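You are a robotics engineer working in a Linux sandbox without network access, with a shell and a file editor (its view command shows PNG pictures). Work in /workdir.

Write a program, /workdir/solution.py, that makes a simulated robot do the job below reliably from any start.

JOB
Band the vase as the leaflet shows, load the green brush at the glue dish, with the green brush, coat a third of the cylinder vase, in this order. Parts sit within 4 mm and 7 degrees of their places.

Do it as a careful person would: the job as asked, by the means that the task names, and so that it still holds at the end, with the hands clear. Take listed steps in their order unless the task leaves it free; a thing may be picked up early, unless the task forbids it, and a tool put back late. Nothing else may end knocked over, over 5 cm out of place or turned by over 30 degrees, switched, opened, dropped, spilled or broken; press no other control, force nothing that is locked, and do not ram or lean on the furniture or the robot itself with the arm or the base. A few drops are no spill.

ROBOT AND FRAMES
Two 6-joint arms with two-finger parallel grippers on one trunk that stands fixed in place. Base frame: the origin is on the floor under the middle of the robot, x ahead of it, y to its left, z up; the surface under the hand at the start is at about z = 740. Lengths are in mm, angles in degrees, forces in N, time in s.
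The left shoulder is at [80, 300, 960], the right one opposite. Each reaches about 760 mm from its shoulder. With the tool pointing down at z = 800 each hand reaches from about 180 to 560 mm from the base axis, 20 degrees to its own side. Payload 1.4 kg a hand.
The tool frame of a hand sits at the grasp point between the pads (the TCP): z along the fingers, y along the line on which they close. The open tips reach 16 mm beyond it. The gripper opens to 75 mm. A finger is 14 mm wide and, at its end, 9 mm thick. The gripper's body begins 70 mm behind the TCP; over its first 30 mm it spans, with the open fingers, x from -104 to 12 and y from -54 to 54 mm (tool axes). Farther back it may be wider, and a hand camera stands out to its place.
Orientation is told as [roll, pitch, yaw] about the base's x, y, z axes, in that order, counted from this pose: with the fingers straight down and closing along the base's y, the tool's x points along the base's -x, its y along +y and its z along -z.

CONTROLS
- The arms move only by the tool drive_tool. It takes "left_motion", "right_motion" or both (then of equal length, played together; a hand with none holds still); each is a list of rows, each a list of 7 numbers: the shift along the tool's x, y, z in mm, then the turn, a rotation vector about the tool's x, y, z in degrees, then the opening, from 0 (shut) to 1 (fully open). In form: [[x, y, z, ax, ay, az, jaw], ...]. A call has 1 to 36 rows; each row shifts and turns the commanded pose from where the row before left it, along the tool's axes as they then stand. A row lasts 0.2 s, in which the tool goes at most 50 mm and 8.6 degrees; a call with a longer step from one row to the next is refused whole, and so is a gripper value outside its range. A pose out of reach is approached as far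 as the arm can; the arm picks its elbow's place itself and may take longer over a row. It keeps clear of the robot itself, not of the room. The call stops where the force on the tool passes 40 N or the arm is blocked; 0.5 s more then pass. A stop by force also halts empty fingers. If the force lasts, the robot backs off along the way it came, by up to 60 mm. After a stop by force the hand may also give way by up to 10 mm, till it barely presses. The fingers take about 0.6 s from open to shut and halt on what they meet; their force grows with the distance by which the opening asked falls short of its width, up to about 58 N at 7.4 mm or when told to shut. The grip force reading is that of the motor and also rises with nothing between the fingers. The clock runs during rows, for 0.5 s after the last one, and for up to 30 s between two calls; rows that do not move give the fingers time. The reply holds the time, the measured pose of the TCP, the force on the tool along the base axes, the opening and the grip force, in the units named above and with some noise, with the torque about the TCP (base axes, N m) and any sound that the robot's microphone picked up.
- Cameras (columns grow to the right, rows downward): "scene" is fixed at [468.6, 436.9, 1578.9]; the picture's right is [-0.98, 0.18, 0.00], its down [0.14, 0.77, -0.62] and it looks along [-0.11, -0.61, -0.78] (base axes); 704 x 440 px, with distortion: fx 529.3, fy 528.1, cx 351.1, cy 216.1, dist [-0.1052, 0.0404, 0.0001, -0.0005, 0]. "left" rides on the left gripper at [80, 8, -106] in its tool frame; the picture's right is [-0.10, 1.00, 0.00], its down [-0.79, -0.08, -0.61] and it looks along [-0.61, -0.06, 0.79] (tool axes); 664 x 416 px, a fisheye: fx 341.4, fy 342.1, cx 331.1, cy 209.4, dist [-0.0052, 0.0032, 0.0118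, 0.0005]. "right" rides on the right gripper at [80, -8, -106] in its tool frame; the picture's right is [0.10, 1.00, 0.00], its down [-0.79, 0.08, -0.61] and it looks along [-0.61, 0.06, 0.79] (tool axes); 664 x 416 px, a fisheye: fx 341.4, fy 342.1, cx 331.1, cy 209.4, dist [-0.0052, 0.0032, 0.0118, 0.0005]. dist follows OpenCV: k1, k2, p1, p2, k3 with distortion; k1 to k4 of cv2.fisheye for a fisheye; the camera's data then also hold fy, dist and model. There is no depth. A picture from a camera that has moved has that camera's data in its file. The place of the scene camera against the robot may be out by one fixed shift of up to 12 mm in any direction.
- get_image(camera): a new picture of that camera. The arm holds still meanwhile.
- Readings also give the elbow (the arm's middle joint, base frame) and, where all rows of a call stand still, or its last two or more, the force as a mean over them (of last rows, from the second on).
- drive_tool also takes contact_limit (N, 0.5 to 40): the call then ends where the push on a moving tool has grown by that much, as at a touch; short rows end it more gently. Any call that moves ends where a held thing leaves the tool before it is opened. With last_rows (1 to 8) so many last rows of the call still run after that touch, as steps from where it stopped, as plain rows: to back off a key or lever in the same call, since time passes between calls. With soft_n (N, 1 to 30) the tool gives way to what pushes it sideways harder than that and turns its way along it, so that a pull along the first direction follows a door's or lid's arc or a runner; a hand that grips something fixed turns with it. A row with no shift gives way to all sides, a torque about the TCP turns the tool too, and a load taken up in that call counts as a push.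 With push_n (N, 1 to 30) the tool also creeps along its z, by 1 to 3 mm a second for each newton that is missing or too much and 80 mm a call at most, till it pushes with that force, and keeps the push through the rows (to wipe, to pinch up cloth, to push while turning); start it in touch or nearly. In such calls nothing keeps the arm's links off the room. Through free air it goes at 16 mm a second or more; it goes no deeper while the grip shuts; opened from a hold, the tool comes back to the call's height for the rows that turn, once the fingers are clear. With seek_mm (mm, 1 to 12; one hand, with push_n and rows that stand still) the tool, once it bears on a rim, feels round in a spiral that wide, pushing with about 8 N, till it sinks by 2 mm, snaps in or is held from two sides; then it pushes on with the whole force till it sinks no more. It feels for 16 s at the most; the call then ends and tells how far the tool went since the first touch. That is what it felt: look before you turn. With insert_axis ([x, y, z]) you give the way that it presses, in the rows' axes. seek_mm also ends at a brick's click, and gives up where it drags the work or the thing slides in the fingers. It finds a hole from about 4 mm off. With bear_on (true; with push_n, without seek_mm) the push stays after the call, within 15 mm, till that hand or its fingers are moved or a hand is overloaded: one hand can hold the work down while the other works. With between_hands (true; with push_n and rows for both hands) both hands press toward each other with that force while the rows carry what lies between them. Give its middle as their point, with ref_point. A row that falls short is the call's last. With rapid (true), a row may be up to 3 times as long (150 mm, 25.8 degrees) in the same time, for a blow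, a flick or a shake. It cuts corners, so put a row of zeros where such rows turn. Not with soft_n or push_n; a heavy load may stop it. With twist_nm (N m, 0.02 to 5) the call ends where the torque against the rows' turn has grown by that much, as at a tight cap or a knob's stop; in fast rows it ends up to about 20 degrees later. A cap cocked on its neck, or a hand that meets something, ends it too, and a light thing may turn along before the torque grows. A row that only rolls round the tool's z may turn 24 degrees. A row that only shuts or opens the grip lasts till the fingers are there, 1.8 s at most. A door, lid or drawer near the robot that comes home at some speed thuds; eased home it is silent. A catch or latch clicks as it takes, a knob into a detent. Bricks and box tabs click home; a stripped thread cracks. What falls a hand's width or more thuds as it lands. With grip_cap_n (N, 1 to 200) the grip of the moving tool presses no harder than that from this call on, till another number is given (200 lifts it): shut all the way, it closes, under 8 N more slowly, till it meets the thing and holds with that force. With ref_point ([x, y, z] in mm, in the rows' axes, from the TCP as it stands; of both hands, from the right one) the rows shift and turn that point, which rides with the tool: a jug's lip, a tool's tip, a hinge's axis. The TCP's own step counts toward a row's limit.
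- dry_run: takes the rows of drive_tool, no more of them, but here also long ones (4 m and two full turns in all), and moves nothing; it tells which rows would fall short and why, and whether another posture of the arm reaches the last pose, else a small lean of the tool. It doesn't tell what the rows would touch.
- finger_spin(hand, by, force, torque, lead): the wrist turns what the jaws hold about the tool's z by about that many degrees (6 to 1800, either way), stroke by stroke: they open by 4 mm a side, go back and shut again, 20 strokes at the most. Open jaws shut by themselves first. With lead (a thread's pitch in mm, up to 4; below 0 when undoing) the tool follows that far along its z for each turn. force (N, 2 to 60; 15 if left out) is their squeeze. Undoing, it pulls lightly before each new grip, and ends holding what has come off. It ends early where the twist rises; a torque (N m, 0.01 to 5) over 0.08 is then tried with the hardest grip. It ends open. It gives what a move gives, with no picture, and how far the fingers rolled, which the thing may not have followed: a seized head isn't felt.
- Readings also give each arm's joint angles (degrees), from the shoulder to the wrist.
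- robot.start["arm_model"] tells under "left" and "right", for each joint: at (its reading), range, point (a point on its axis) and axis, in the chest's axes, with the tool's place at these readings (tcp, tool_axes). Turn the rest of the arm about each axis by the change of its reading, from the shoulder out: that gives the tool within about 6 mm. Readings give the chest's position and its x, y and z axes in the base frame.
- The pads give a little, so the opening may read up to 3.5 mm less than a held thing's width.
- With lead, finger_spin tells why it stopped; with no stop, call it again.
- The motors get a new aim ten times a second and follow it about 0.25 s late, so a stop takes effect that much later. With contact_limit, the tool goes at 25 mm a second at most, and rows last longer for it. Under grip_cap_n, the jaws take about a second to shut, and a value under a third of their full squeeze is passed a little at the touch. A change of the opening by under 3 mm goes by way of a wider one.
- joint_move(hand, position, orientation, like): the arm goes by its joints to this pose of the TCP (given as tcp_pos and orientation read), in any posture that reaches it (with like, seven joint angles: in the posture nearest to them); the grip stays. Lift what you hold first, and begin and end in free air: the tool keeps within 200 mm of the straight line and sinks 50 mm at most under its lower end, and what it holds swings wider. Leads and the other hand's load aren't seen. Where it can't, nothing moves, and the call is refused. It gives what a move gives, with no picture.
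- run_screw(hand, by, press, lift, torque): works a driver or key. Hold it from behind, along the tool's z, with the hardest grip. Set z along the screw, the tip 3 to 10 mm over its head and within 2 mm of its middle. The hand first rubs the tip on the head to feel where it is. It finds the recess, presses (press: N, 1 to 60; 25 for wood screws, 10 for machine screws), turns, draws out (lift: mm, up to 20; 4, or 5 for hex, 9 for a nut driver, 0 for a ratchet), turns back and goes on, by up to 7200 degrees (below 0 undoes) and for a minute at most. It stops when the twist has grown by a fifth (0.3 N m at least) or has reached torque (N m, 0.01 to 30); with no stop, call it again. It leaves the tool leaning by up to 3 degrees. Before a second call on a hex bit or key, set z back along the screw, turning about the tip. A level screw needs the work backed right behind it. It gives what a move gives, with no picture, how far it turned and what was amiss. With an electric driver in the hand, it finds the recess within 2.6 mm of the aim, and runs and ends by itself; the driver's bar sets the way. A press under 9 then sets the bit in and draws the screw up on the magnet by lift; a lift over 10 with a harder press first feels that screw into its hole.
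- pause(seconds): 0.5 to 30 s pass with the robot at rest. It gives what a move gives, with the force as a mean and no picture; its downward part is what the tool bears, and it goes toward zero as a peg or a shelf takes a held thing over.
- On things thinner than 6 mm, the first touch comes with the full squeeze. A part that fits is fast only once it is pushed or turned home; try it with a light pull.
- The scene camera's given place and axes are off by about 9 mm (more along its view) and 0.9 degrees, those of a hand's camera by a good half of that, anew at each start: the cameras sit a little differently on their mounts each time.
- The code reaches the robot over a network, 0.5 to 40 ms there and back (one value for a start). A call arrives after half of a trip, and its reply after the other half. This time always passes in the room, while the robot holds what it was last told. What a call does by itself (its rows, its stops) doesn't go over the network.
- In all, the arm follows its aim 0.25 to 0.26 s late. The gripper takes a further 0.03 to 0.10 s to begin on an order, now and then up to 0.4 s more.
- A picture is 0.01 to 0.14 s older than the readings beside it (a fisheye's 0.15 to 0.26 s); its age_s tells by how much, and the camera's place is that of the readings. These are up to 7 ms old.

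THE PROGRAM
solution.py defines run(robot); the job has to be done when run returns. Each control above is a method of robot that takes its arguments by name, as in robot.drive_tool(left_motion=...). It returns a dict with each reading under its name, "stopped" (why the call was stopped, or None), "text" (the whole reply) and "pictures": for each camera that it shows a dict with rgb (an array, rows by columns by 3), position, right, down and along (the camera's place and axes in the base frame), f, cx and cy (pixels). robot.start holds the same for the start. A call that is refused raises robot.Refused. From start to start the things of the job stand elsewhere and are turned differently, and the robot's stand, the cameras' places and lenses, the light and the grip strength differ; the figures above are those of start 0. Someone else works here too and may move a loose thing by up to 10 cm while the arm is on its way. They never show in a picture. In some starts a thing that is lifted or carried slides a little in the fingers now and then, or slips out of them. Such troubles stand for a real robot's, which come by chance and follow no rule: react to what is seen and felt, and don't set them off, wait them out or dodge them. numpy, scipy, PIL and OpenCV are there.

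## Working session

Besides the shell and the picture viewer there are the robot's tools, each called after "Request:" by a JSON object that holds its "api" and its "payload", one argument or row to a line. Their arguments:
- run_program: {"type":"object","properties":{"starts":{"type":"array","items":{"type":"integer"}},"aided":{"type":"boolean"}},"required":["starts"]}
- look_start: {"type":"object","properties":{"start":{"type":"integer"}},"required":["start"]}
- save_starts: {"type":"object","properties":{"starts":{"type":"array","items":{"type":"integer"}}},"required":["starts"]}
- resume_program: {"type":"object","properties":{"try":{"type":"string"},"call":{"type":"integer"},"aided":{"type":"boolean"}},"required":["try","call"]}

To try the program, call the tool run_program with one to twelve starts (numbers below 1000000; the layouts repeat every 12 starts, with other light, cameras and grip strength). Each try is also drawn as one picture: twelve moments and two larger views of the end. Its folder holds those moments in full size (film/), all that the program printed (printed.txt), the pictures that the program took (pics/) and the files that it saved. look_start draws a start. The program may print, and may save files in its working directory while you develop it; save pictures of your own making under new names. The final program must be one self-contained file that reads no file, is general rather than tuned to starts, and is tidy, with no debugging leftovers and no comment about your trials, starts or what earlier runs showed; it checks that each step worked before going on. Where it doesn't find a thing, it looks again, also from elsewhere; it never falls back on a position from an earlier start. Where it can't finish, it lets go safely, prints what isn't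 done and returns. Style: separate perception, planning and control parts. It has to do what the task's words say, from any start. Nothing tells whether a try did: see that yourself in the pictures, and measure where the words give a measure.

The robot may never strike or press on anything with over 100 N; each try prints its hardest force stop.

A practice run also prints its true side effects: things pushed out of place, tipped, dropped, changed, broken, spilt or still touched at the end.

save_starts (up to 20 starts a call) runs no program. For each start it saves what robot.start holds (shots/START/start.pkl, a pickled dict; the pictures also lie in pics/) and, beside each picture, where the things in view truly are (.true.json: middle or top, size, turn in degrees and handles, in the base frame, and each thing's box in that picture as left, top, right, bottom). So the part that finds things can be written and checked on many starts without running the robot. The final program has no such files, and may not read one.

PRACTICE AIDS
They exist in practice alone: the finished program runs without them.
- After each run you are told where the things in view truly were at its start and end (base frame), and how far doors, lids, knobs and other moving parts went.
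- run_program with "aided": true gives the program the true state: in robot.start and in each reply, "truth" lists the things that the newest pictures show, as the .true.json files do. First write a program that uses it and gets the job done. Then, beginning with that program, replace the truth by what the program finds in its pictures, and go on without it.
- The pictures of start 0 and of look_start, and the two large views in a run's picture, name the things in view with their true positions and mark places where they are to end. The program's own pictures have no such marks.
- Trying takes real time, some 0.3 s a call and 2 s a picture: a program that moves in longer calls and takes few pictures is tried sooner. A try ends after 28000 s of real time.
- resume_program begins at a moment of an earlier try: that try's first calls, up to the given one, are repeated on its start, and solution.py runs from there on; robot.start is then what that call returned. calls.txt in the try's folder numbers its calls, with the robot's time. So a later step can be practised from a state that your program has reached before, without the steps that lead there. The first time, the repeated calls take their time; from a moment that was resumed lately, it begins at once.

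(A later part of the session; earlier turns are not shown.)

```bash
cd /workdir; cat src/45_scene.py src/36_search.py
```

```text
# ======================================================================================
# Perception: where the things are
# ======================================================================================

SURE_MERIT = 4.3
FIRM_SUPPORT, SURE_SUPPORT, LEAST_SUPPORT, CLOSE_SUPPORT = 0.6, 0.42, 0.33, 0.27
LEVEL_SPREAD = np.array([3.0, 3.0, 0.8, 0.4, 0.4, 1.0])
ASLANT_SPREAD = np.array([3.0, 3.0, 2.0, 2.0, 2.0, 1.0])
LOOSE_SPREAD = np.array([4.0, 4.0, 4.0, 2.5, 2.5, 2.5])
GRIP_SPREAD = (2.5, 1.0, 2.5, 1.5, 4.0, 1.5)


def align_thing(views, kind, places, spread, rolls=(0,)):
    """The best match of a thing near its believed place; for the brush, of several turns about its length."""
    guesses = [places[kind] @ pose(turn(roll * X)) for roll in rolls]
    matches = [align(views, shape_among([kind], {**places, kind: guess}), guess, spread, 200) for guess in guesses]
    return max(matches, key=lambda match: match.evidence)


def slips(kind, in_hand, down, end_on):
    """Poses in the tool frame to which a held thing may have slid or turned. Seen end on, a slide cannot be told from a tilt."""
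    axis = in_hand[:3, 2 if kind.radius else 0]
    shifts = [distance * axis for distance in ((-8, 8) if kind.radius else (-20, -10, 10, 20)) if not end_on]
    if kind is VASE:
        ways = [-axis] if angle_between(-axis, down) < 20 else [-axis, unit(down * (1, 0, 1))]
        shifts += [distance * way for distance in range(16, 57, 8) for way in ways]
    pivots = [pose(turn(angle * Y)) @ in_hand for angle in (-24, -12, 12, 24)]
    rolls = [in_hand @ pose(turn(angle * X)) for angle in (-45, -30, -15, 15, 30, 45) if kind is BRUSH]
    return [shifted(in_hand, shift) for shift in shifts] + pivots + rolls


def anchored(view, shape, frame, spread):
    """A copy of a view that is placed by how it sees a shape with a known pose, and how well that was seen."""
    match, view = align([view], shape, frame, spread, 600), copy.copy(view)
    view.pose = frame @ inverse(match.pose) @ view.pose
    return view, match.support * (match.seen > 20)


class Scene:
    """The believed poses of the things that are at rest and not lost."""

    def __init__(self):
        self.calibration = Calibration()
        self.places = {}
        self.traces = {}
        self.seated = set()

    def lose(self, kind, place):
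        self.places.pop(kind, None)
        self.seated.discard(kind)
        self.traces[kind] = place

    def lift(self, kind):
        """Note that a thing is no longer at rest, and give where it was."""
        self.lose(kind, self.places[kind])
        return self.traces[kind]

    def last_seen(self, kinds):
        """The place on the ground near which one of these things was last seen, or None."""
        for kind in kinds:
            if kind in self.traces:
                return on_ground(self.calibration.board, self.traces[kind][None, :3, 3])[0]
        return None

    def ground(self):
        return [TABLE, BOARD_SOLIDS[0].at(self.calibration.board)]

    def solids(self, without=()):
        rests = [solid.at(self.calibration.board) for solid in BOARD_SOLIDS[1:]]
        return rests + [solid.at(place) for kind, place in self.places.items() if kind not in without for solid in kind.solids]

    def unexplored(self, missing):
        """Solids that cover all places where the missing things may stand."""
        heights = [kind.height + SEATS[VASE].rest * (kind is VASE and kind in self.traces) for kind in missing]
        solids = [block((-420, -200, 0), (320, 200, max(height, DISH_HEIGHT) + 5)) for height in heights]
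        if LEAFLET in missing:
            solids.append(block((-330, -20, -200), (330, 320, 0)).at(pose(position=(0, 135, -8)) @ LEAFLET_SHEET))
        return [replace(solid.at(self.calibration.board), opaque=False) for solid in solids]

    def is_level(self, place):
        ground = on_ground(self.calibration.board, place[None, :3, 3])[0]
        return tilt_of(place) < 3.5 and abs(place[2, 3] - ground[2]) < 4.5

    def levelled(self, place):
        ground = on_ground(self.calibration.board, place[None, :3, 3])[0]
        return flat_pose(*ground, heading(place[:3, 0]))

    def find(self, views, kinds):
        """Search the pictures for some things, and note those that are found beyond doubt."""
        board, found = self.calibration.board, []
        for kind in sorted(kinds, key=KINDS.index):
            leaflet = self.places.get(LEAFLET)
            matches = search(views, kind, *likely_poses(views, kind, board, leaflet))
            if kind is VASE and matches[0].merit < 1.4 * SURE_MERIT:
                matches += search(views, kind, toppled(board, leaflet), np.full(6, 4.0))
            if kind is BRUSH:
                matches = [align_thing(views, kind, {kind: matches[0].pose}, ASLANT_SPREAD, range(-75, 91, 15))]
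            sure = [match for match in matches if match.merit > SURE_MERIT and match.support > SURE_SUPPORT]
            if kind is LEAFLET and sure:
                self.places[kind] = self.levelled(sure[0].pose)
            found += [(kind, match) for match in sure]
        for kind, match in sorted(found, key=lambda entry: -entry[1].support):
            taken = [other.middle(place) for other, place in self.places.items() if other.radius]
            if kind not in self.places and all(length(kind.middle(match.pose) - middle) > 20 for middle in taken if kind.radius):
                self.places[kind] = match.pose
                self.confirm(views, kind)
        for kind, seat in SEATS.items():
            if kind in kinds and kind not in self.places and seat.base in self.tower():
                self.check_seat(views, kind, SURE_SUPPORT)

    def tower(self):
        """The pedestal and the parts that have been seen to sit on it."""
        return [kind for kind in (PEDESTAL, *SEATS) if kind in self.places and (kind is PEDESTAL or kind in self.seated)]

    def confirm(self, views, kind, spread=None):
        """Look for a thing at its believed place and correct that. A thing that is not there counts as lost."""
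        group = self.tower() if kind in self.tower() else [kind]
        guess = before = self.places[group[0]]
        usual = LOOSE_SPREAD if kind is BRUSH else ASLANT_SPREAD
        if kind is not BRUSH and self.is_level(before):
            guess, usual = self.levelled(before), LEVEL_SPREAD
        match = align(views, shape_among(group, self.places), guess, usual if spread is None else spread, 500)
        there = match.support > LEAST_SUPPORT and match.seen > 20
        for member in group:
            if there:
                self.places[member] = match.pose @ inverse(before) @ self.places[member]
            else:
                self.lift(member)
        return there

    def check_seat(self, views, kind, least_support=LEAST_SUPPORT):
        """See how a part that has been let go sits on its base. A part that is not there counts as lost."""
        seat, tower = SEATS[kind], self.tower()
        seated = self.places[seat.base] @ pose(position=seat.rest * Z)
        places = {**self.places, kind: seated}
        views = [anchored(view, shape_among(tower, places), places[PEDESTAL], (3, 3, 2, 0.6, 0.6, 0.5))[0] for view in views]
        best = align_thing(views, kind, places, (1, 1, 1, 1, 1, 0))
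        higher = [seated @ pose(position=height * Z) for height in np.arange(7, seat.mouth - seat.rest + 4, 7)]
        rival = max((align_thing(views, kind, {**places, kind: guess}, (1.5, 1.5, 2, 2, 2, 0)) for guess in higher), key=lambda match: match.evidence)
        best = rival if rival.outdoes(best) else best
        self.lose(kind, seated)
        if best.support > least_support and best.seen > 15:
            off_seat = inverse(seated) @ best.pose
            if max(off_seat[2, 3], length(off_seat[:2, 3])) < 2.5 + 1.5 * seat.slack and tilt_of(off_seat) < 5:
                self.seated.add(kind)
            self.places[kind] = seated if kind in self.seated else best.pose
        return kind in self.seated

    def in_hand(self, views, kind, tool, guess, spread):
        """A held thing's pose in the tool frame, or None where the pictures do not show it there."""
        def fit(in_hand):
            places = {**self.places, kind: tool @ in_hand}
            return align_thing(views, kind, places, spread_about(tool, spread, places[kind]))

        best = fit(guess)
        for _ in range(3):
            if best.support > FIRM_SUPPORT and kind is not VASE:
                break
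            start = inverse(tool) @ best.pose if best.support > CLOSE_SUPPORT else guess
            rival = max(map(fit, slips(kind, start, -tool[2, :3], spread[2] == 0)), key=lambda match: match.evidence)
            if not rival.outdoes(best):
                break
            best = rival
        return inverse(tool) @ best.pose if best.support > CLOSE_SUPPORT and best.seen > 20 else None

    def from_aside(self, view, posture, kind, guess, spread):
        """Another camera's view of a hand, placed by the fingers, and the held thing's pose in the tool frame; or None."""
        tool = self.calibration.tool(posture)
        view, support = anchored(view, gripper_shape(posture.hand, posture.opening), tool, (5, 5, 5, 0.6, 0.6, 0.6))
        in_hand = self.in_hand([view], kind, tool, guess, spread) if support > LEAST_SUPPORT else None
        return None if in_hand is None else (view, in_hand)


def bristle_tint(view, brush):
    """The logarithm of blue over red on the flat of the bristles, which glue turns from yellow to pale blue; None where it is hidden."""
    bristles = carry(brush, box_points(range(86, 102), range(-5, 6), [0]))
    if view.sees(bristles).mean() < 0.9:
        return None
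    red, _, blue = view.sample(view.rgb, view.project(bristles)).mean(axis=0) * view.white
    return math.log(blue / red)


class Approach:
    """Follows a held part and the mouth that it is to enter. Each camera compares the two for itself,
    so that the cameras' own places do not matter."""

    def __init__(self, scene, kind, in_hand):
        self.scene, self.kind, self.seat = scene, kind, SEATS[kind]
        self.seen = {hand: (in_hand, scene.places[self.seat.base]) for hand in HANDS}

    def measure(self, views, tool, doubt):
        """From the part's foot to the mouth, and the turn that makes their axes parallel; or None."""
        base, offsets, weights, leans, lean_weights = self.seat.base, [], [], [], []
        for hand, view in views.items():
            in_hand, base_pose = self.seen[hand]
            shift = base_pose @ inverse(self.scene.places[base])
            places = {kind: shift @ self.scene.places[kind] for kind in self.scene.tower()} | {self.kind: tool @ in_hand}
            mouth = pose(position=carry(base_pose, self.seat.mouth * Z))
            priors = {self.kind: np.diag(np.square([doubt, doubt, doubt, 1.5, 1.5, 0])),
                      base: spread_about(mouth, (doubt, doubt, doubt, 0.4, 0.4, 0), base_pose)}
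            part, target = (align_thing([view], kind, places, prior) for kind, prior in priors.items())
            if min(part.support, target.support) < LEAST_SUPPORT or min(part.seen, target.seen) < 15:
                continue
            self.seen[hand] = inverse(tool) @ part.pose, target.pose
            foot, mouth = part.pose[:3, 3], carry(target.pose, self.seat.mouth * Z)
            along = (mouth - view.eye) / 140
            covariance = (part.covariance_at(foot, priors[self.kind] * 4) + target.covariance_at(mouth, priors[base] * 4)
                          + (0.04 * np.eye(3) + 0.5 * np.outer(along, along)) * (along @ along))
            offsets.append(mouth - foot)
            weights.append(np.linalg.inv(covariance))
            leans.append(turn_between(part.pose[:3, 2], target.pose[:3, 2]))
            lean_weights.append(np.outer(unit(along), unit(along)) + 0.25 * np.eye(3))
        return (weighted_mean(offsets, weights), weighted_mean(leans, lean_weights)) if offsets else None


def weighted_mean(vectors, weights):
    return np.linalg.solve(np.sum(weights, axis=0), np.einsum("kij,kj->i", weights, vectors))


# ======================================================================================
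# Perception: searching for things
# ======================================================================================

AREA_LOW, AREA_HIGH = np.array([100.0, -560.0]), np.array([900.0, 560.0])


def level_grid(low, high, spacing, z):
    """Points on a level, by rows of y and columns of x."""
    xs, ys = np.meshgrid(np.arange(low[0], high[0], spacing), np.arange(low[1], high[1], spacing))
    return np.stack([xs, ys, np.full(xs.shape, z)], axis=-1)


def find_board(views):
    """Roughly the board's pose, with its y away from the robot."""
    spacing = 4.0
    grid = level_grid(AREA_LOW, AREA_HIGH, spacing, BOARD_Z)
    evidence = np.zeros(grid.shape[:2], np.float32)
    for view in views:
        pixels = view.project(grid)
        light, blue, green = np.moveaxis(view.sample(view.colour, pixels), -1, 0)
        felt = (blue > 0.16 * light) & (light > 0.22) & (np.abs(green) < 0.1 * light)
        evidence += (felt - 0.6 * (light > 0.7) * ~felt) * view.sees(grid, pixels)
    offsets = level_grid((-232, -232), (233, 233), spacing, 0)
    best, board = -np.inf, None
    for yaw in np.arange(-180, 0, 1.5):
        inside = np.clip((BOARD_HALF - np.abs(local(flat_pose(0, 0, 0, yaw), offsets)[..., :2])).min(-1) / spacing, 0, 1)
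        scores = cv2.filter2D(np.clip(evidence, -1, 1), -1, (inside / inside.sum()).astype(np.float32), borderType=cv2.BORDER_CONSTANT)
        if scores.max() > best:
            best, board = scores.max(), flat_pose(*grid.reshape(-1, 3)[scores.argmax()], yaw)
    return board


USUAL_EYE = np.array([220.0, 0.0, 300.0])


def frames_of(rotations, positions):
    frames = np.zeros(np.shape(positions)[:-1] + (4, 4)) + np.eye(4)
    frames[..., :3, :3], frames[..., :3, 3] = rotations, positions
    return frames


def turns(vectors):
    return Rotation.from_rotvec(vectors, degrees=True).as_matrix()


def beyond_board(board, places):
    """How far places lie outside the board, and which way."""
    on_board = local(board, places)[..., :2]
    beyond = (on_board - np.clip(on_board, -BOARD_HALF, BOARD_HALF)) @ board[:3, :2].T
    return np.linalg.norm(beyond, axis=-1), unit(beyond)


def on_ground(board, places):
    return np.c_[places[:, :2], np.where(beyond_board(board, places)[0] > 0, TABLE_Z, BOARD_Z)]


def standing(board, places, radius):
    """Poses of a round thing that stands at these places: on the board, on the table, or aslant on the board's edge."""
    gap, outward = beyond_board(board, places)
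    slope = np.arcsin((BOARD_Z - TABLE_Z) / (radius + gap)) * ((gap > 0) & (gap < radius))
    height = np.where(gap > 0, TABLE_Z + radius * np.sin(slope), BOARD_Z)
    return frames_of(turns(np.cross(Z, outward) * slope[:, None] / RAD), np.c_[places[:, :2], height])


def lying(places, yaws):
    """Level poses at all these places with all these headings."""
    return frames_of(turns(np.outer(yaws, Z)), np.repeat(places[:, None], len(yaws), axis=1)).reshape(-1, 4, 4)


def toppled(board, leaflet):
    """Poses of the vase lying flat or leaning on the leaflet."""
    ground = on_ground(board, level_grid(AREA_LOW, AREA_HIGH, 10.0, TABLE_Z).reshape(-1, 3))
    poses = [lying(ground, np.arange(0, 360, 15)) @ pose(turn(90 * Y), (-VASE.height / 2, 0, VASE.radius))]
    if leaflet is not None:
        bases = lying(ground[np.abs(local(leaflet, ground)[:, 1] + 50) < 75], heading(leaflet[:3, 1]) + np.arange(-60, 61, 12))
        for tilt in range(20, 76, 7):
            leaning = bases @ pose(turn(tilt * Y), VASE.radius * math.sin(tilt * RAD) * Z)
            rim = local(leaflet @ LEAFLET_SHEET, (leaning @ (0, 0, VASE.height, 1))[:, :3])
            poses.append(leaning[(np.abs(rim[:, 2] - 18) < 16) & (np.abs(rim[:, 0]) < LEAFLET_HALF_WIDTH + 20)])
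    return np.concatenate(poses)


def most_coloured(views, places, colour, count):
    """The places that show most of a colour, in the views that see them."""
    total, seen = np.zeros(len(places)), np.zeros(len(places))
    for view in views:
        pixels = view.project(places)
        visible = view.sees(places, pixels)
        total += visible * colour(*view.sample(view.colour, pixels).T)
        seen += visible
    return places[np.argsort(-total / (seen + 0.7))[:count]]


def rough_scores(views, kind, frames, count, reach):
    """For many poses of a thing, how much better than chance some of its outline points find an edge within reach."""
    outline = kind.shape(USUAL_EYE)
    outline = outline.only(np.linspace(0, len(outline.points) - 1, min(count, len(outline.points))).astype(int))
    scores = np.zeros(len(frames))
    for view, first in itertools.product(views, range(0, len(frames), 4000)):
        batch = frames[first:first + 4000]
        rotations, origins = batch[:, :3, :3], batch[:, :3, 3]
        if kind.radius:
            axes = rotations[:, :, 2]
            across = unit(np.cross(axes, view.eye - origins))
            rotations = np.stack([np.cross(across, axes), across, axes], axis=-1)
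        points, tangents, outward = (part @ np.swapaxes(rotations, 1, 2) for part in (outline.points, outline.tangents, outline.outward))
        points = points + origins[:, None]
        pixels = view.project(points)
        visible = view.sees(points, pixels)
        along = unit(view.project((points + tangents)[visible]) - pixels[visible])
        facing = np.sign(dot(np.cross(tangents[visible], points[visible] - view.eye), outward[visible]))
        normals = along[:, ::-1] * [1, -1] * facing[:, None]
        which = np.nonzero(visible)
        strength = np.max([view.edge_strength(pixels[visible] + offset * normals, normals, outline.change[which[1]].astype(np.float32))
                           for offset in np.arange(-reach, reach + 1, 2)], axis=0)
        sureness = strength ** 2 / (strength ** 2 + outline.contrast[which[1]] ** 2)
        scores[first:first + 4000] += np.bincount(which[0], sureness - CHANCE_SUPPORT, len(batch))
    return scores


def search(views, kind, frames, spread, count=4):
    """Matches of a thing near the few of these poses that the pictures bear out best, the best first."""
    frames = frames[np.argsort(-rough_scores(views, kind, frames, 16, 2))[:300]]
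    steps = np.random.default_rng(0).normal(0, np.multiply(spread, 0.6), (6, len(frames), 6)).reshape(-1, 6)
    frames = np.tile(frames, (6, 1, 1))
    frames = frames_of(turns(steps[:, 3:]) @ frames[:, :3, :3], frames[:, :3, 3] + steps[:, :3])
    frames = frames[np.argsort(-rough_scores(views, kind, frames, 64, 1))]
    matches = []
    while len(frames) and len(matches) < count:
        matches.append(align(views, kind.shape, frames[0], spread, 150))
        long_axis = 2 if kind.radius else 0
        alike = (np.linalg.norm(frames[:, :3, 3] - frames[0, :3, 3], axis=1) < 14) & (frames[:, :3, long_axis] @ frames[0, :3, long_axis] > 0.9)
        frames = frames[~alike]
    return sorted(matches, key=lambda match: -match.merit)


def likely_poses(views, kind, board, leaflet):
    """Poses in which a thing may rest, and how far its true pose may be from the nearest of them."""
    places = level_grid(AREA_LOW, AREA_HIGH, 5.0, TABLE_Z).reshape(-1, 3)
    if leaflet is not None:
        places = places[np.any(np.abs(local(leaflet, places)[:, :2] - (0, 95)) > (LEAFLET_HALF_WIDTH, 95), axis=1)]
    if kind is LEAFLET:
        places = carry(board, level_grid((-160, 105), (160, 235), 6.0, TABLE_Z - BOARD_Z).reshape(-1, 3))
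        return lying(places, heading(board[:3, 0]) + np.arange(-15, 16, 2)), (4, 4, 1, 0.3, 0.3, 1.2)
    if kind is DISH:
        places = on_ground(board, places) + GLUE_LEVEL * Z
        places = most_coloured(views, places, lambda light, blue, green: light * (abs(blue - 0.085 * light) < 0.045 * light), 900)
        return lying(places - GLUE_LEVEL * Z, np.arange(0, 180, 7.5)), (3, 3, 1, 0.3, 0.3, 4)
    if kind is BRUSH:
        places = np.vstack([places + (dx, dx, z) for dx in (0, 2.5) for z in (6, 14, 22, 31)])
        places = most_coloured(views, places, lambda light, blue, green: np.minimum(green, 0.06), 400)
        return lying(places, np.arange(0, 360, 4)), (4, 4, 4, 3, 3, 2.5)
    slant = 200 / (kind.radius + kind.height)
    return standing(board, places, kind.radius), (3, 3, 2, slant, slant, 0)
```

```bash
cd /workdir; cat src/35_shapes.py; cat exp/debug.py; cat tools/mk.sh tools/build.py tools/edit.py; cat /tmp/t_sweep.py
```

```text
# ======================================================================================
# Perception: what the things look like
# ======================================================================================

TABLE_Z = 740.0
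BOARD_Z, BOARD_HALF, BOARD_RIM = 748.0, np.array([200.0, 110.0]), 2.2


def finger_shape(hand, opening):
    """The fingers' outline as the hand's camera sees it, in the tool frame."""
    outer = np.array([(7.5, 2.1, 13.4), (7.5, 6.8, -12.7), (7.5, 22.5, -50.5)])
    inner = np.array([(0.1, 0, 15.4), (-4.1, 0, 15.2), (-16.4, 0, 1.6), (-43.1, 0, -39.0)])
    tip = np.array([(7.5, 0.3, 13.7), (7.5, 1.7, 13.7)])
    style = dict(change=BRIGHTER, contrast=0.04)
    lines = []
    for side in (-1, 1):
        for corners, counts, outward in ((outer, (12, 24), side * Y), (inner, (4, 12, 10), -side * Y), (tip, (3,), Z)):
            corners = (corners + opening / 2 * Y) * [1, side, 1]
            lines += [Outline.line(a, b, count, outward, **style) for a, b, count in zip(corners, corners[1:], counts)]
    side = SIDE[hand]
    lines.append(Outline.line((7.5, side * (opening / 2 - 15), -63.9), (7.5, side * (opening / 2 - 30), -63.9), 8, Z, **style))
    lines.append(Outline.line((0.6, -side, -70.55), (0.6, -13 * side, -70.55), 8, Z, **style))
    outline = Outline.join(lines)
    return lambda eye: outline


def rectangle_sides(half):
    corners = np.c_[np.multiply(half, [[1, 1], [-1, 1], [-1, -1], [1, -1]]), np.zeros(4)]
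    return [(a, b, np.cross(unit(b - a), Z)) for a, b in zip(corners, np.roll(corners, -1, axis=0))]


def board_shape(eye):
    """The board's far edges against the table and the near edges of its felt; the frame is on its top."""
    lines = []
    for a, b, outward in rectangle_sides(BOARD_HALF):
        count = int(length(b - a) / 6)
        if (eye - a) @ outward > -0.1 * eye[2]:
            inset = BOARD_RIM * outward
            lines.append(Outline.line(a - inset, b - inset, count, outward, change=-BLUER, contrast=0.015))
        else:
            lines.append(Outline.line(a, b, count, outward, change=unit(BRIGHTER - BLUER), contrast=0.04))
    return Outline.join(lines)


NEAR, FAR, ROUND = (0, 80), (80, 180), (0, 180)


def circle(eye, radius, z, count, arc=ROUND, **style):
    """A circle about z, or the part of it that lies between two angles from the eye's side."""
    turns = (np.arange(count) + 0.5) / count * 360 - 180
    angles = (heading(eye) + turns[(abs(turns) >= arc[0]) & (abs(turns) <= arc[1])]) * RAD
    outward = np.c_[np.cos(angles), np.sin(angles), np.zeros(len(angles))]
    return Outline.of(radius * outward + z * Z, np.cross(Z, outward), outward, **style)


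def flanks(eye, radius, bottom, top, count, **style):
    """The two lines along which the eye grazes a cylinder about z."""
    spread = math.degrees(math.acos(min(radius / max(math.hypot(eye[0], eye[1]), 1e-6), 1)))
    sides = [direction(heading(eye) + sign * spread) for sign in (-1, 1)]
    return Outline.join(Outline.line(radius * side + bottom * Z, radius * side + top * Z, count, side, keep=spread > 45, **style)
                        for side in sides)


def elevation_of(eye, z):
    return math.degrees(math.atan2(eye[2] - z, math.hypot(eye[0], eye[1])))


def band_shape(height, rim, bore):
    def shape(eye):
        above = elevation_of(eye, height)
        return Outline.join([
            flanks(eye, 29.5, 2, height - 2, 4 if above > 25 else 8, contrast=0.025),
            circle(eye, 29.5, 0, 36, NEAR, contrast=0.02, keep=above < 68),
            circle(eye, rim, height, 44, NEAR, change=-BRIGHTER, contrast=0.03, keep=above > 8),
            circle(eye, rim, height, 44, FAR if above > 0 else NEAR, contrast=0.03),
            circle(eye, bore, height, 44, change=BRIGHTER, contrast=0.03, keep=above > 14)])
    return shape


def vase_shape(eye):
    above = elevation_of(eye, 145)
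    glass = dict(change=unit(BRIGHTER + BLUER), contrast=0.02)
    return Outline.join([
        flanks(eye, 25.1, 3, 142, 24, **glass),
        circle(eye, 24.3, 0, 40, NEAR if elevation_of(eye, 0) > 0 else FAR, contrast=0.015),
        circle(eye, 22.0, 8.7, 30, NEAR if elevation_of(eye, 8.7) > 0 else FAR, **glass),
        circle(eye, 25.2, 145, 40, FAR if above > 0 else NEAR, contrast=0.015),
        circle(eye, 24.8, 145, 40, NEAR, change=-BRIGHTER, contrast=0.012, keep=above > 8)])


def pedestal_shape(eye):
    above = elevation_of(eye, 64)
    return Outline.join([
        circle(eye, 51.6, 0, 64, NEAR, contrast=0.015),
        circle(eye, 51.5, 5.9, 64, (80, 125), contrast=0.015),
        flanks(eye, 31.0, 50, 62, 4, contrast=0.015),
        circle(eye, 30.1, 47.7, 30, NEAR, change=BRIGHTER, contrast=0.012),
        circle(eye, 31.2, 64, 44, FAR, contrast=0.015, keep=above > 5),
        circle(eye, 31.2, 64, 44, NEAR, change=-BRIGHTER, contrast=0.012, keep=above > 12),
        circle(eye, 25.1, 64, 44, FAR, change=BRIGHTER, contrast=0.015, keep=above > 18),
        circle(eye, 26.1, 50.6, 44, (115, 180), change=-BRIGHTER, contrast=0.015, keep=above > 25)])


def lathed(sections):
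    """Points on a body along x, from its elliptic sections: x, half width and half thickness."""
    angles = np.arange(20) * 18 * RAD
    return (np.array(sections, float)[:, None] * np.c_[np.ones(20), np.cos(angles), np.sin(angles)]).reshape(-1, 3)


def silhouette(eye, bodies, count):
    """The outline that some convex bodies around the origin show together. Each is given by its points and its style."""
    sight = unit(-eye)
    side = unit(np.cross(sight, X + 1e-3 * Y))

    def flat(points):
        return ((points - eye) @ np.c_[side, np.cross(sight, side)] / ((points - eye) @ sight)[:, None]).astype(np.float32)

    hulls = [points[cv2.convexHull(flat(points), returnPoints=False)[:, 0]] for points, _ in bodies]
    spans = [np.linalg.norm(unit(np.roll(hull, -1, axis=0) - eye) - unit(hull - eye), axis=1) ** 0.7 for hull in hulls]
    spacing, outlines = sum(span.sum() for span in spans) / count, []
    for hull, span, (_, style) in zip(hulls, spans, bodies):
        ends = np.cumsum(span)
        marks = np.arange(spacing / 2, ends[-1], spacing)
        edge = np.searchsorted(ends, marks)
        along = (np.roll(hull, -1, axis=0) - hull)[edge]
        points = hull[edge] + along * (1 - (ends[edge] - marks) / span[edge])[:, None]
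        outward = unit(np.cross(along, points - eye))
        others = [flat(other) for other in hulls if other is not hull]
        clear = [all(cv2.pointPolygonTest(other, point.tolist(), False) < 0 for other in others) for point in flat(points + 0.3 * outward)]
        outlines.append(Outline.of(points, unit(along), outward, keep=np.array(clear, bool), **style))
    return Outline.join(outlines)


HANDLE = lathed([(x, radius, radius) for x, radius in ((-106.2, 0.9), (-104.2, 2.2), (-69, 3.62), (-29, 4.92), (11, 5.58), (43.2, 4.9))])
FERRULE = lathed([(43.2, 4.35, 4.35), (80.3, 9.6, 2.2)])
BRISTLES = lathed([(80.3, 9.6, 2.2), (94, 10.9, 2.2), (106.2, 10.1, 0.8)])
BRUSH_TIP, BRUSH_HALF_WIDTH, HANDLE_RADIUS = 106.0, 10.0, 5.4


def brush_shape(eye):
    """The brush, with x toward its bristles and z across their flat face."""
    across = unit(np.cross(X, eye))
    collar = 43.2 * X + 4.5 * np.cross(across, X)
    end_on = abs(unit(eye - collar)[0]) > 0.85
    plain = dict(contrast=0.02)
    green, gold = (plain, plain) if end_on else (dict(change=-GREENER, contrast=0.012), dict(change=BLUER, contrast=0.025))
    return Outline.join([silhouette(eye, [(HANDLE, green), (FERRULE, gold), (BRISTLES, plain)], 130),
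                         Outline.line(collar - 2.5 * across, collar + 2.5 * across, 5, X, change=-BLUER, contrast=0.025, keep=not end_on)])


def gripper_shape(hand, opening):
    """The front part of a hand's fingers as another camera sees it, in the tool frame."""
    def shape(eye):
        outline = silhouette(eye, [(hull, dict(change=BRIGHTER, contrast=0.03)) for hull in gripper_hulls(hand, opening)[:4]], 160)
        return outline.only(outline.points[:, 2] > -45)
    return shape


GLUE_HALF, GLUE_CORNER, GLUE_LEVEL = np.array([28.7, 57.7]), 18.4, 9.6
DISH_HALF, DISH_HEIGHT = np.array([32.0, 64.0]), 26.0


def dish_shape(eye):
    """The edge of the glue, which is bluer than the glass around it."""
    style = dict(change=-unit(BLUER + 0.25 * BRIGHTER), contrast=0.012)
    lines = []
    for a, b, outward in rectangle_sides(GLUE_HALF - GLUE_CORNER):
        corner = np.array([direction(heading(outward) + angle) for angle in (12, 34, 56, 78)])
        out = GLUE_CORNER * outward + GLUE_LEVEL * Z
        lines += [Outline.line(a + out, b + out, round(length(b - a) / 4), outward, **style),
                  Outline.of(b + GLUE_CORNER * corner + GLUE_LEVEL * Z, np.cross(Z, corner), corner, **style)]
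    return Outline.join(lines)


LEAFLET_HALF_WIDTH, LEAFLET_LENGTH = 210.0, 297.0
LEAFLET_SHEET = pose(turn(61 * X), (0, 0, 6))


def leaflet_shape(eye):
    """The sheet's edges, its ruled lines and its one large round figure; the frame is under its lower edge."""
    w, h = LEAFLET_HALF_WIDTH, LEAFLET_LENGTH
    lines = [Outline.line((-w, 0, 0), (w, 0, 0), 40, -Y, change=-BRIGHTER, contrast=0.03),
             Outline.line((-w, h, 0), (w, h, 0), 20, Y, change=-BRIGHTER, contrast=0.03),
             Outline.line((-200, 140, 0), (200, 140, 0), 30, Y, contrast=0.015),
             *(Outline.line((x, 8, 0), (x, 265, 0), 20, X, contrast=0.015) for x in (-w, -68, 68, w))]
    figure = circle(X, 51.5, 0, 30, change=BRIGHTER, contrast=0.03)
    return Outline.join([*lines, figure.at(pose(position=(135, 65, 0)))]).at(LEAFLET_SHEET)


@dataclass(eq=False)
class Kind:
    """What is known of a thing beforehand. A round thing's frame is at the middle of its foot, with z up its axis."""
    name: str
    shape: Callable
    solids: list
    radius: float = 0.0
    height: float = 0.0
    balls: np.ndarray = None
    weight: float = 0.0
    grip_width: float = 0.0

    def middle(self, frame):
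        return carry(frame, self.height / 2 * Z)


def ball_ring(radius, z, size, count):
    return np.array([(*(radius * direction(angle) + z * Z), size) for angle in np.arange(count) * 360 / count])


PEDESTAL = Kind("pedestal", pedestal_shape, [drum(52, 0, 11), drum(32, 0, 18), drum(20, 0, 48), drum(31.5, 47, 64)], 52, 64,
                np.vstack([ball_ring(46, 6, 6, 14), ball_ring(22, 55, 9, 8)]), 4.3, 62.0)
VASE = Kind("vase", vase_shape, [drum(25, 0, 145)], 25, 145,
            np.vstack([ball_row((0, 0, 25, 25), (0, 0, 120, 25), 5), ball_ring(18, 7, 7, 8), ball_ring(18, 138, 7, 8)]), 2.0, 49.4)
WIDE_BAND = Kind("wide band", band_shape(20, 29.5, 26.5), [drum(29, 0, 20)], 29, 20, ball_ring(20, 10, 10, 8), 0.3, 55.8)
LIPPED_BAND = Kind("lipped band", band_shape(16, 28.6, 21.5), [drum(29, 0, 16)], 29, 16, ball_ring(21, 8, 8, 8), 0.3, 55.8)
BRUSH = Kind("brush", brush_shape, [block((-106, -5, -5), (60, 5, 5)), block((60, -10, -4), (106, 10, 4))],
             balls=np.vstack([ball_row((-102, 0, 0, 4), (55, 0, 0, 6), 12), ball_row((70, 0, 0, 8), (98, 0, 0, 9), 3)]), weight=0.15)
DISH = Kind("glue dish", dish_shape, [block((*-DISH_HALF, 0), (*DISH_HALF, DISH_HEIGHT))])
LEAFLET = Kind("leaflet", leaflet_shape, [block((-212, -8, -50), (212, 299, 1)).at(LEAFLET_SHEET), block((-212, 60, 0), (212, 192, 100)),
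                                          block((-212, 120, 0), (212, 192, 220))])
BOARD_SOLIDS = [block((*-BOARD_HALF, -8), (*BOARD_HALF, 0)), block((-82, -100, 0), (-68, -60, 24)), block((18, -100, 0), (32, -60, 24))]
BRUSH_ON_RESTS = pose(position=(-12, -80, 23))
KINDS = (LEAFLET, PEDESTAL, VASE, WIDE_BAND, LIPPED_BAND, BRUSH, DISH)
SCREENS = {PEDESTAL: drum(31, 48, 63), WIDE_BAND: drum(30, 0, 20), LIPPED_BAND: drum(30, 0, 16)}


@dataclass
class Seat:
    """Where a part belongs on its base: the heights there at which its foot enters and comes to rest,
    and by how much it may miss the mouth."""
    base: Kind
    mouth: float
    rest: float
    slack: float


SEATS = {VASE: Seat(PEDESTAL, 64, 50, 1.5), WIDE_BAND: Seat(VASE, 145, 14, 0.8), LIPPED_BAND: Seat(VASE, 145, 132, 0.8)}


def shape_among(kinds, places):
    """The outline of some things as one shape, in the first one's frame, less what the others hide of it."""
    to_first = inverse(places[kinds[0]])

    def shape(eye):
        outlines = []
        for kind in kinds:
            frame = to_first @ places[kind]
            outline = kind.shape(local(frame, eye)).at(frame)
            sights = outline.points[:, None] + unit(eye - outline.points)[:, None] * np.arange(3, 100, 4)[:, None]
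            for other in SCREENS.keys() & places.keys() - {kind}:
                clear = SCREENS[other].at(to_first @ places[other]).distance(sights).min(axis=1) > 0
                outline, sights = outline.only(clear), sights[clear]
            outlines.append(outline)
        return Outline.join(outlines)
    return shape




# ---------------------------------------------------------------- debugging harness
import pickle, copyreg, os, time, functools, traceback
np.set_printoptions(precision=2, suppress=True, linewidth=220)
RESUME = None; PEEK = False; STOP_AFTER = None
class _P(pickle.Pickler):
    def persistent_id(s, o):
        if isinstance(o, Kind): return 'K' + o.name
        if isinstance(o, Logged): return 'robot'
        if isinstance(o, type) and o.__module__ == Job.__module__: return 'C' + o.__name__
def dump(o, f):
    with open(f, 'wb') as h: _P(h).dump(o)
class Logged:
    def __init__(s, robot): s.robot = robot; s.start = robot.start; s.Refused = robot.Refused; s.count = 0; s.t = 0; s.truth = {}; s.last = robot.start; s.pics = 0
    def __getattr__(s, name):
        def call(**kw):
            r = getattr(s.robot, name)(**kw); s.count += 1; s.t = r.get('time_s', s.t); s.last = r
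            for t in r.get('truth') or []: s.truth[t['name']] = t
            if r.get('stopped'): log('STOP', r['stopped'])
            if 'out of reach' in r.get('text', ''): log('SHORT', ' | '.join(l for l in r['text'].splitlines() if not l.startswith(('left_', 'right_', 'chest'))))
            if name == 'drive_tool' and any(w in r.get('text', '') for w in ('thud', 'sound', 'click')): log('SOUND', [l for l in r['text'].splitlines() if 'thud' in l or 'sound' in l])
            return r
        return call
import json; MOVES = open('moves.jsonl', 'w')
R = None; DEPTH = [0]; SHOTS = []; LOG = open('log.txt', 'w')
def brief(v):
    if isinstance(v, Kind): return v.name
    if isinstance(v, Stroke): return f'S{v.azimuth}/{v.grazing}/{v.slope}'
    if isinstance(v, Match): return f'M({brief(v.pose)} s{v.support:.2f} n{v.seen})'
    if isinstance(v, View): return f'V{getattr(v, "n", "")}'
    if isinstance(v, np.ndarray) and v.shape == (4, 4): return f'<{v[0,3]:.1f},{v[1,3]:.1f},{v[2,3]:.1f} t{min(tilt_of(v), 180 - tilt_of(v)):.1f} y{heading(v[:3,0]):.0f}>'
    if isinstance(v, np.ndarray): return str(v) if v.size <= 8 else f'arr{v.shape}'
    if isinstance(v, float): return f'{v:.2f}'
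    if isinstance(v, (list, tuple)): return '(' + ' '.join(map(brief, v[:8])) + ')'
    if isinstance(v, dict): return '{' + ' '.join(f'{brief(k)}:{brief(x)}' for k, x in v.items()) + '}'
    if isinstance(v, (str, int, bool, type(None), np.bool_)): return str(v)
    if isinstance(v, Grasp): return f'Grasp({v.hand} tilt{180 - tilt_of(v.in_hand):.0f} {v.in_hand[:3,3]} off{v.stand_off:.0f} open{v.opening:.0f})'
    return type(v).__name__
def log(*a): print(f'{R.count:4d} {R.t:6.1f} ' + ' ' * DEPTH[0] + ' '.join(map(brief, a)), file=LOG, flush=True)
def trace(owner, name, enter=False, after=None, args=True):
    f = getattr(owner, name) if not isinstance(owner, dict) else owner[name]
    @functools.wraps(f)
    def g(*a, **k):
        shown = [x for x in a if not isinstance(x, (Worker, Scene, Approach, Space))] if args else []
        if enter: log('>', name, *shown)
        DEPTH[0] += 1; t = time.process_time()
        try: r = f(*a, **k)
        finally: DEPTH[0] -= 1
        t = time.process_time() - t
        if not enter or r is not None: log(name, *([] if enter else shown), '=', r, *(after(*a) if after else []), *([f'cpu{t:.1f}'] if t > 1 and not enter else []))
        return r
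    owner.__setitem__(name, g) if isinstance(owner, dict) else setattr(owner, name, g)
def truth_of(*names):
    return [f"{k.split()[0][:4]}:{t['centre']}t{t['tilt']}" for k, t in R.truth.items() if any(n in k for n in names)]
_look = Worker.look
def look(self, camera, learn=True):
    v = _look(self, camera, learn); v.n = len(SHOTS)
    SHOTS.append(dict(n=R.count, cam=camera, pose=v.pose, postures={h: vars(a.posture) for h, a in self.arms.items()}, tools={h: self.tool(h) for h in HANDS}, truth=R.last.get('truth'), label='',
                      places={k.name: p for k, p in self.scene.places.items()}, held={h: (a.held.name, a.in_hand) for h, a in self.arms.items() if a.held}, board=self.calibration.board))
    log('look', camera, v, *(truth_of(*[a.held.name.split()[0] if a.held is not VASE else 'cylinder' for a in self.arms.values() if a.held], 'cylinder', 'pedestal') if R.truth and not learn else []))
    return v
Worker.look = look
_learn = Calibration.learn
def learn(self, view):
    ok = _learn(self, view)
    if not ok: log('  (board not matched)')
    return ok
Calibration.learn = learn
def install():
    for n in ('locate', 'take', 'seat', 'set_down', 'recover', 'line_up', 'watch', 'withdraw', 'release', 'begin', 'close_on', 'hand_over', 'load', 'examine', 'dip', 'brush_stripe', 'put_brush_back', 'inspect', 'insert', 'back_out', 'take_brush', 'move') + tuple(globals().get('MORE', ())):
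        if hasattr(Job, n): trace(Job, n, enter=True)
    for n in ('go', 'slide'): trace(Worker, n, after=lambda s, h, T, *a: ['err', difference(s.tool(h), np.reshape(T, (-1, 4, 4))[-1]), 'q', s.arms[h].joints.round()])
    trace(Worker, 'nudge'); trace(Worker, 'lower'); trace(Arm, 'grip', after=lambda s, *a: [s.opening])
    trace(Scene, 'find', after=lambda s, *a: [s.places]); trace(Scene, 'check_seat', after=lambda s, v, k, *a: [s.places.get(k)]); trace(Scene, 'in_hand'); trace(Approach, 'measure')
    trace(Calibration, 'settle_board', after=lambda s, *a: [s.board]); trace(Scene, 'confirm', after=lambda s, v, k, *a: [s.places.get(k)]); trace(Calibration, 'find_mount', after=lambda s, *a: [s.mount_support], args=False)
    g = globals()
    for n in ('search', 'plan_grasp', 'find_board', 'plan_handover', 'plan_dip', 'bristle_tint', 'plan_sweep') + tuple(g.get('MORE_FUNCTIONS', ())):
        if n != 'best_arrival': trace(g, n, args=False)
    _press = Painter.press_at
    def press_at(self, stroke, height, way):
        r = _press(self, stroke, height, way); p = local(self.scene.places[VASE], self.tip(self.tool('left'))[:3, 3])
        log('PRESS', stroke.azimuth, stroke.grazing, stroke.slope, height, 'sunk', VASE.radius - length(p[:2]), 'z', p[2], 'az', heading(self.tip(self.tool('left'))[:3, 3] - self.scene.places[VASE][:3, 3]) % 360)
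        if PEEK:
            self.look('left', learn=False); b, v = (next(t for k, t in R.truth.items() if n in k) for n in ('green', 'cylinder'))
            along = self.tip(self.tool('left'))[:3, 0]; tip = np.array(b['centre']) + 106 * (direction(b['yaw']) * length(along[:2]) + along[2] * Z) - v['centre']
            log('TRUE', f"az {heading(tip) % 360:.0f} r {length(tip[:2]):.1f} z {tip[2] + 72.5:.0f} vase yaw {v['yaw']} tilt {v['tilt']} own az {(heading(tip) - v['yaw']) % 360:.0f} graze {wrap(b['yaw'] - heading(tip)):.0f}")
        return r
    Painter.press_at = press_at
    trace(Coat, 'reckon', after=lambda s, *a: [vars(s)]); trace(Coat, 'refill', after=lambda s, *a: [vars(s)])
    _tint = g['bristle_tint']
    def tint(view, brush):
        log('RAW', view.sample(view.rgb, view.project(carry(brush, box_points(range(86, 102), range(-5, 6), [0])))).mean(0) * view.white, view.white); return _tint(view, brush)
    g['bristle_tint'] = tint
    _follow = Arm.follow
    def follow(self, path, speed=210.0, free=True):
        b, x = self.bias, self.extra_friction; turning = self.timed(path, speed)[1][-1]; _follow(self, path, speed, free)
        print(json.dumps(dict(n=R.count, hand=self.hand, speed=speed, free=free, held=self.held and self.held.name, **{k: np.round(v, 3).tolist() for k, v in dict(start=path[0], goal=path[-1], got=self.joints, side=self.side, turning=turning, bias=b, extra=x, command=self.command).items()})), file=MOVES, flush=True)
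    Arm.follow = follow
    _align_thing = align_thing
    def at(views, kind, *a, **k):
        m = _align_thing(views, kind, *a, **k); log('.', views, kind, m); return m
    g['align_thing'] = at
    _steps = Job.steps
    def steps(self):
        save(self); dump(self, f'state_{R.count}.pkl'); log('== state saved')
        if STOP_AFTER and STOP_AFTER(self): raise RuntimeError('stop')
        yield from _steps(self)
    Job.steps = steps
def save(job): pickle.dump((SHOTS, [], job.calibration.__dict__), open('shots.pkl', 'wb'))
def load_job(path):
    class U(pickle.Unpickler):
        def persistent_load(s, p): return R if p == 'robot' else globals()[p[1:]] if p[0] == 'C' else next(k for k in KINDS if k.name == p[1:])
    return U(open(path, 'rb')).load()
def upgrade(job):
    if not hasattr(job.scene, 'seated'):
        job.scene.seated = {k for k in SEATS}
        for k, seat in SEATS.items(): job.scene.places[k] = job.scene.places[seat.base] @ pose(position=seat.rest * Z)
    if 'sweeps' not in vars(getattr(job, 'coat', job)): job.coat = Coat()
    for k, v in dict(coat=Coat(), brush_home=None, measured_grip=None, inspected=False).items(): vars(job).setdefault(k, v)
_print = print
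def run(robot):
    global R, print
    R = Logged(robot); install()
    def print(*a, **k):
        if 'file' not in k: log('PRINT', *a)
        _print(*a, **k)
    job = None
    try:
        if RESUME:
            job = load_job(RESUME); upgrade(job); R.count = int(RESUME.split('_')[-1][:-4])
        else:
            job = Job(R); job.begin()
        job.work()
    except Exception:
        log(traceback.format_exc()); _print(traceback.format_exc()[-700:])
    finally:
        if job: save(job); log('END', job.scene.places); _print('sim time', R.t, 'calls', R.count, 'pics', len(SHOTS), 'cpu', round(time.process_time()))
#!/bin/bash
# mk.sh 'python lines to append'  -> debug solution.py
cd /workdir; printf '%s\n' "$@" > /tmp/extra.py; python tools/build.py exp/debug.py /tmp/extra.py && python -m pyflakes solution.py 2>/dev/null | head; python -c "compile(open('/workdir/solution.py').read(), 's', 'exec')"
import sys, glob
# build.py [extra files...]  -> solution.py ; without extras the final program
parts=[open(f).read() for f in sorted(glob.glob('/workdir/src/*.py'))+sys.argv[1:]]
open('/workdir/solution.py','w').write(''.join(parts))
def sub(p, a, b, n=1):
    p = p if p.startswith('/') else '/workdir/src/' + p
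    s=open(p).read(); assert s.count(a)>=1, (p,a); open(p,'w').write(s.replace(a,b) if n==0 else s.replace(a,b,n))
import sys, os; os.chdir('/tmp')
exec(open('/workdir/solution.py').read()); R=type('R',(),dict(count=0,t=0))()
pen = load_job('/workdir/runs/028_start57/state_176.pkl')
for path in ['024_start57/state_142', '024_start54/state_121', '024_start58/state_140']:
    job = load_job(f'/workdir/runs/{path}.pkl'); upgrade(job)
    L = job.arms['left']; P = pen.arms['left']; L.held, L.in_hand, L.grasp, L.opening = BRUSH, P.in_hand, P.grasp, P.opening
    job.scene.places.pop(BRUSH)
    for h in HANDS: job.arms[h].joints = job.calibration.joints_for(h, parking_pose(h))
    sp = job.space('left'); V = job.scene.places[VASE]; print(path, V[:3,3])
    print([(int(a), *(lambda s: (s.grazing, s.slope, round(s.effort)))(plan_stroke(sp, L.in_hand, V, a))) for a in plan_sweep(sp, L.in_hand, V, 0)])
    q = next(showing_postures(sp, L.in_hand)); L.joints = q; print('show', q, job.tip(job.tool('left'))[:3,3], sp.clearance(q))
    pt = carry(job.tool('left') @ L.in_hand, 35*X); w = next(viewpoints(job.space('right'), pt, 250, 15)); cam = job.space('right').tool_at(w) @ job.calibration.mount['right']
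    print('eye', cam[:3,3], 'in brush frame', local(job.tool('left') @ L.in_hand, cam[:3,3]), w)
```

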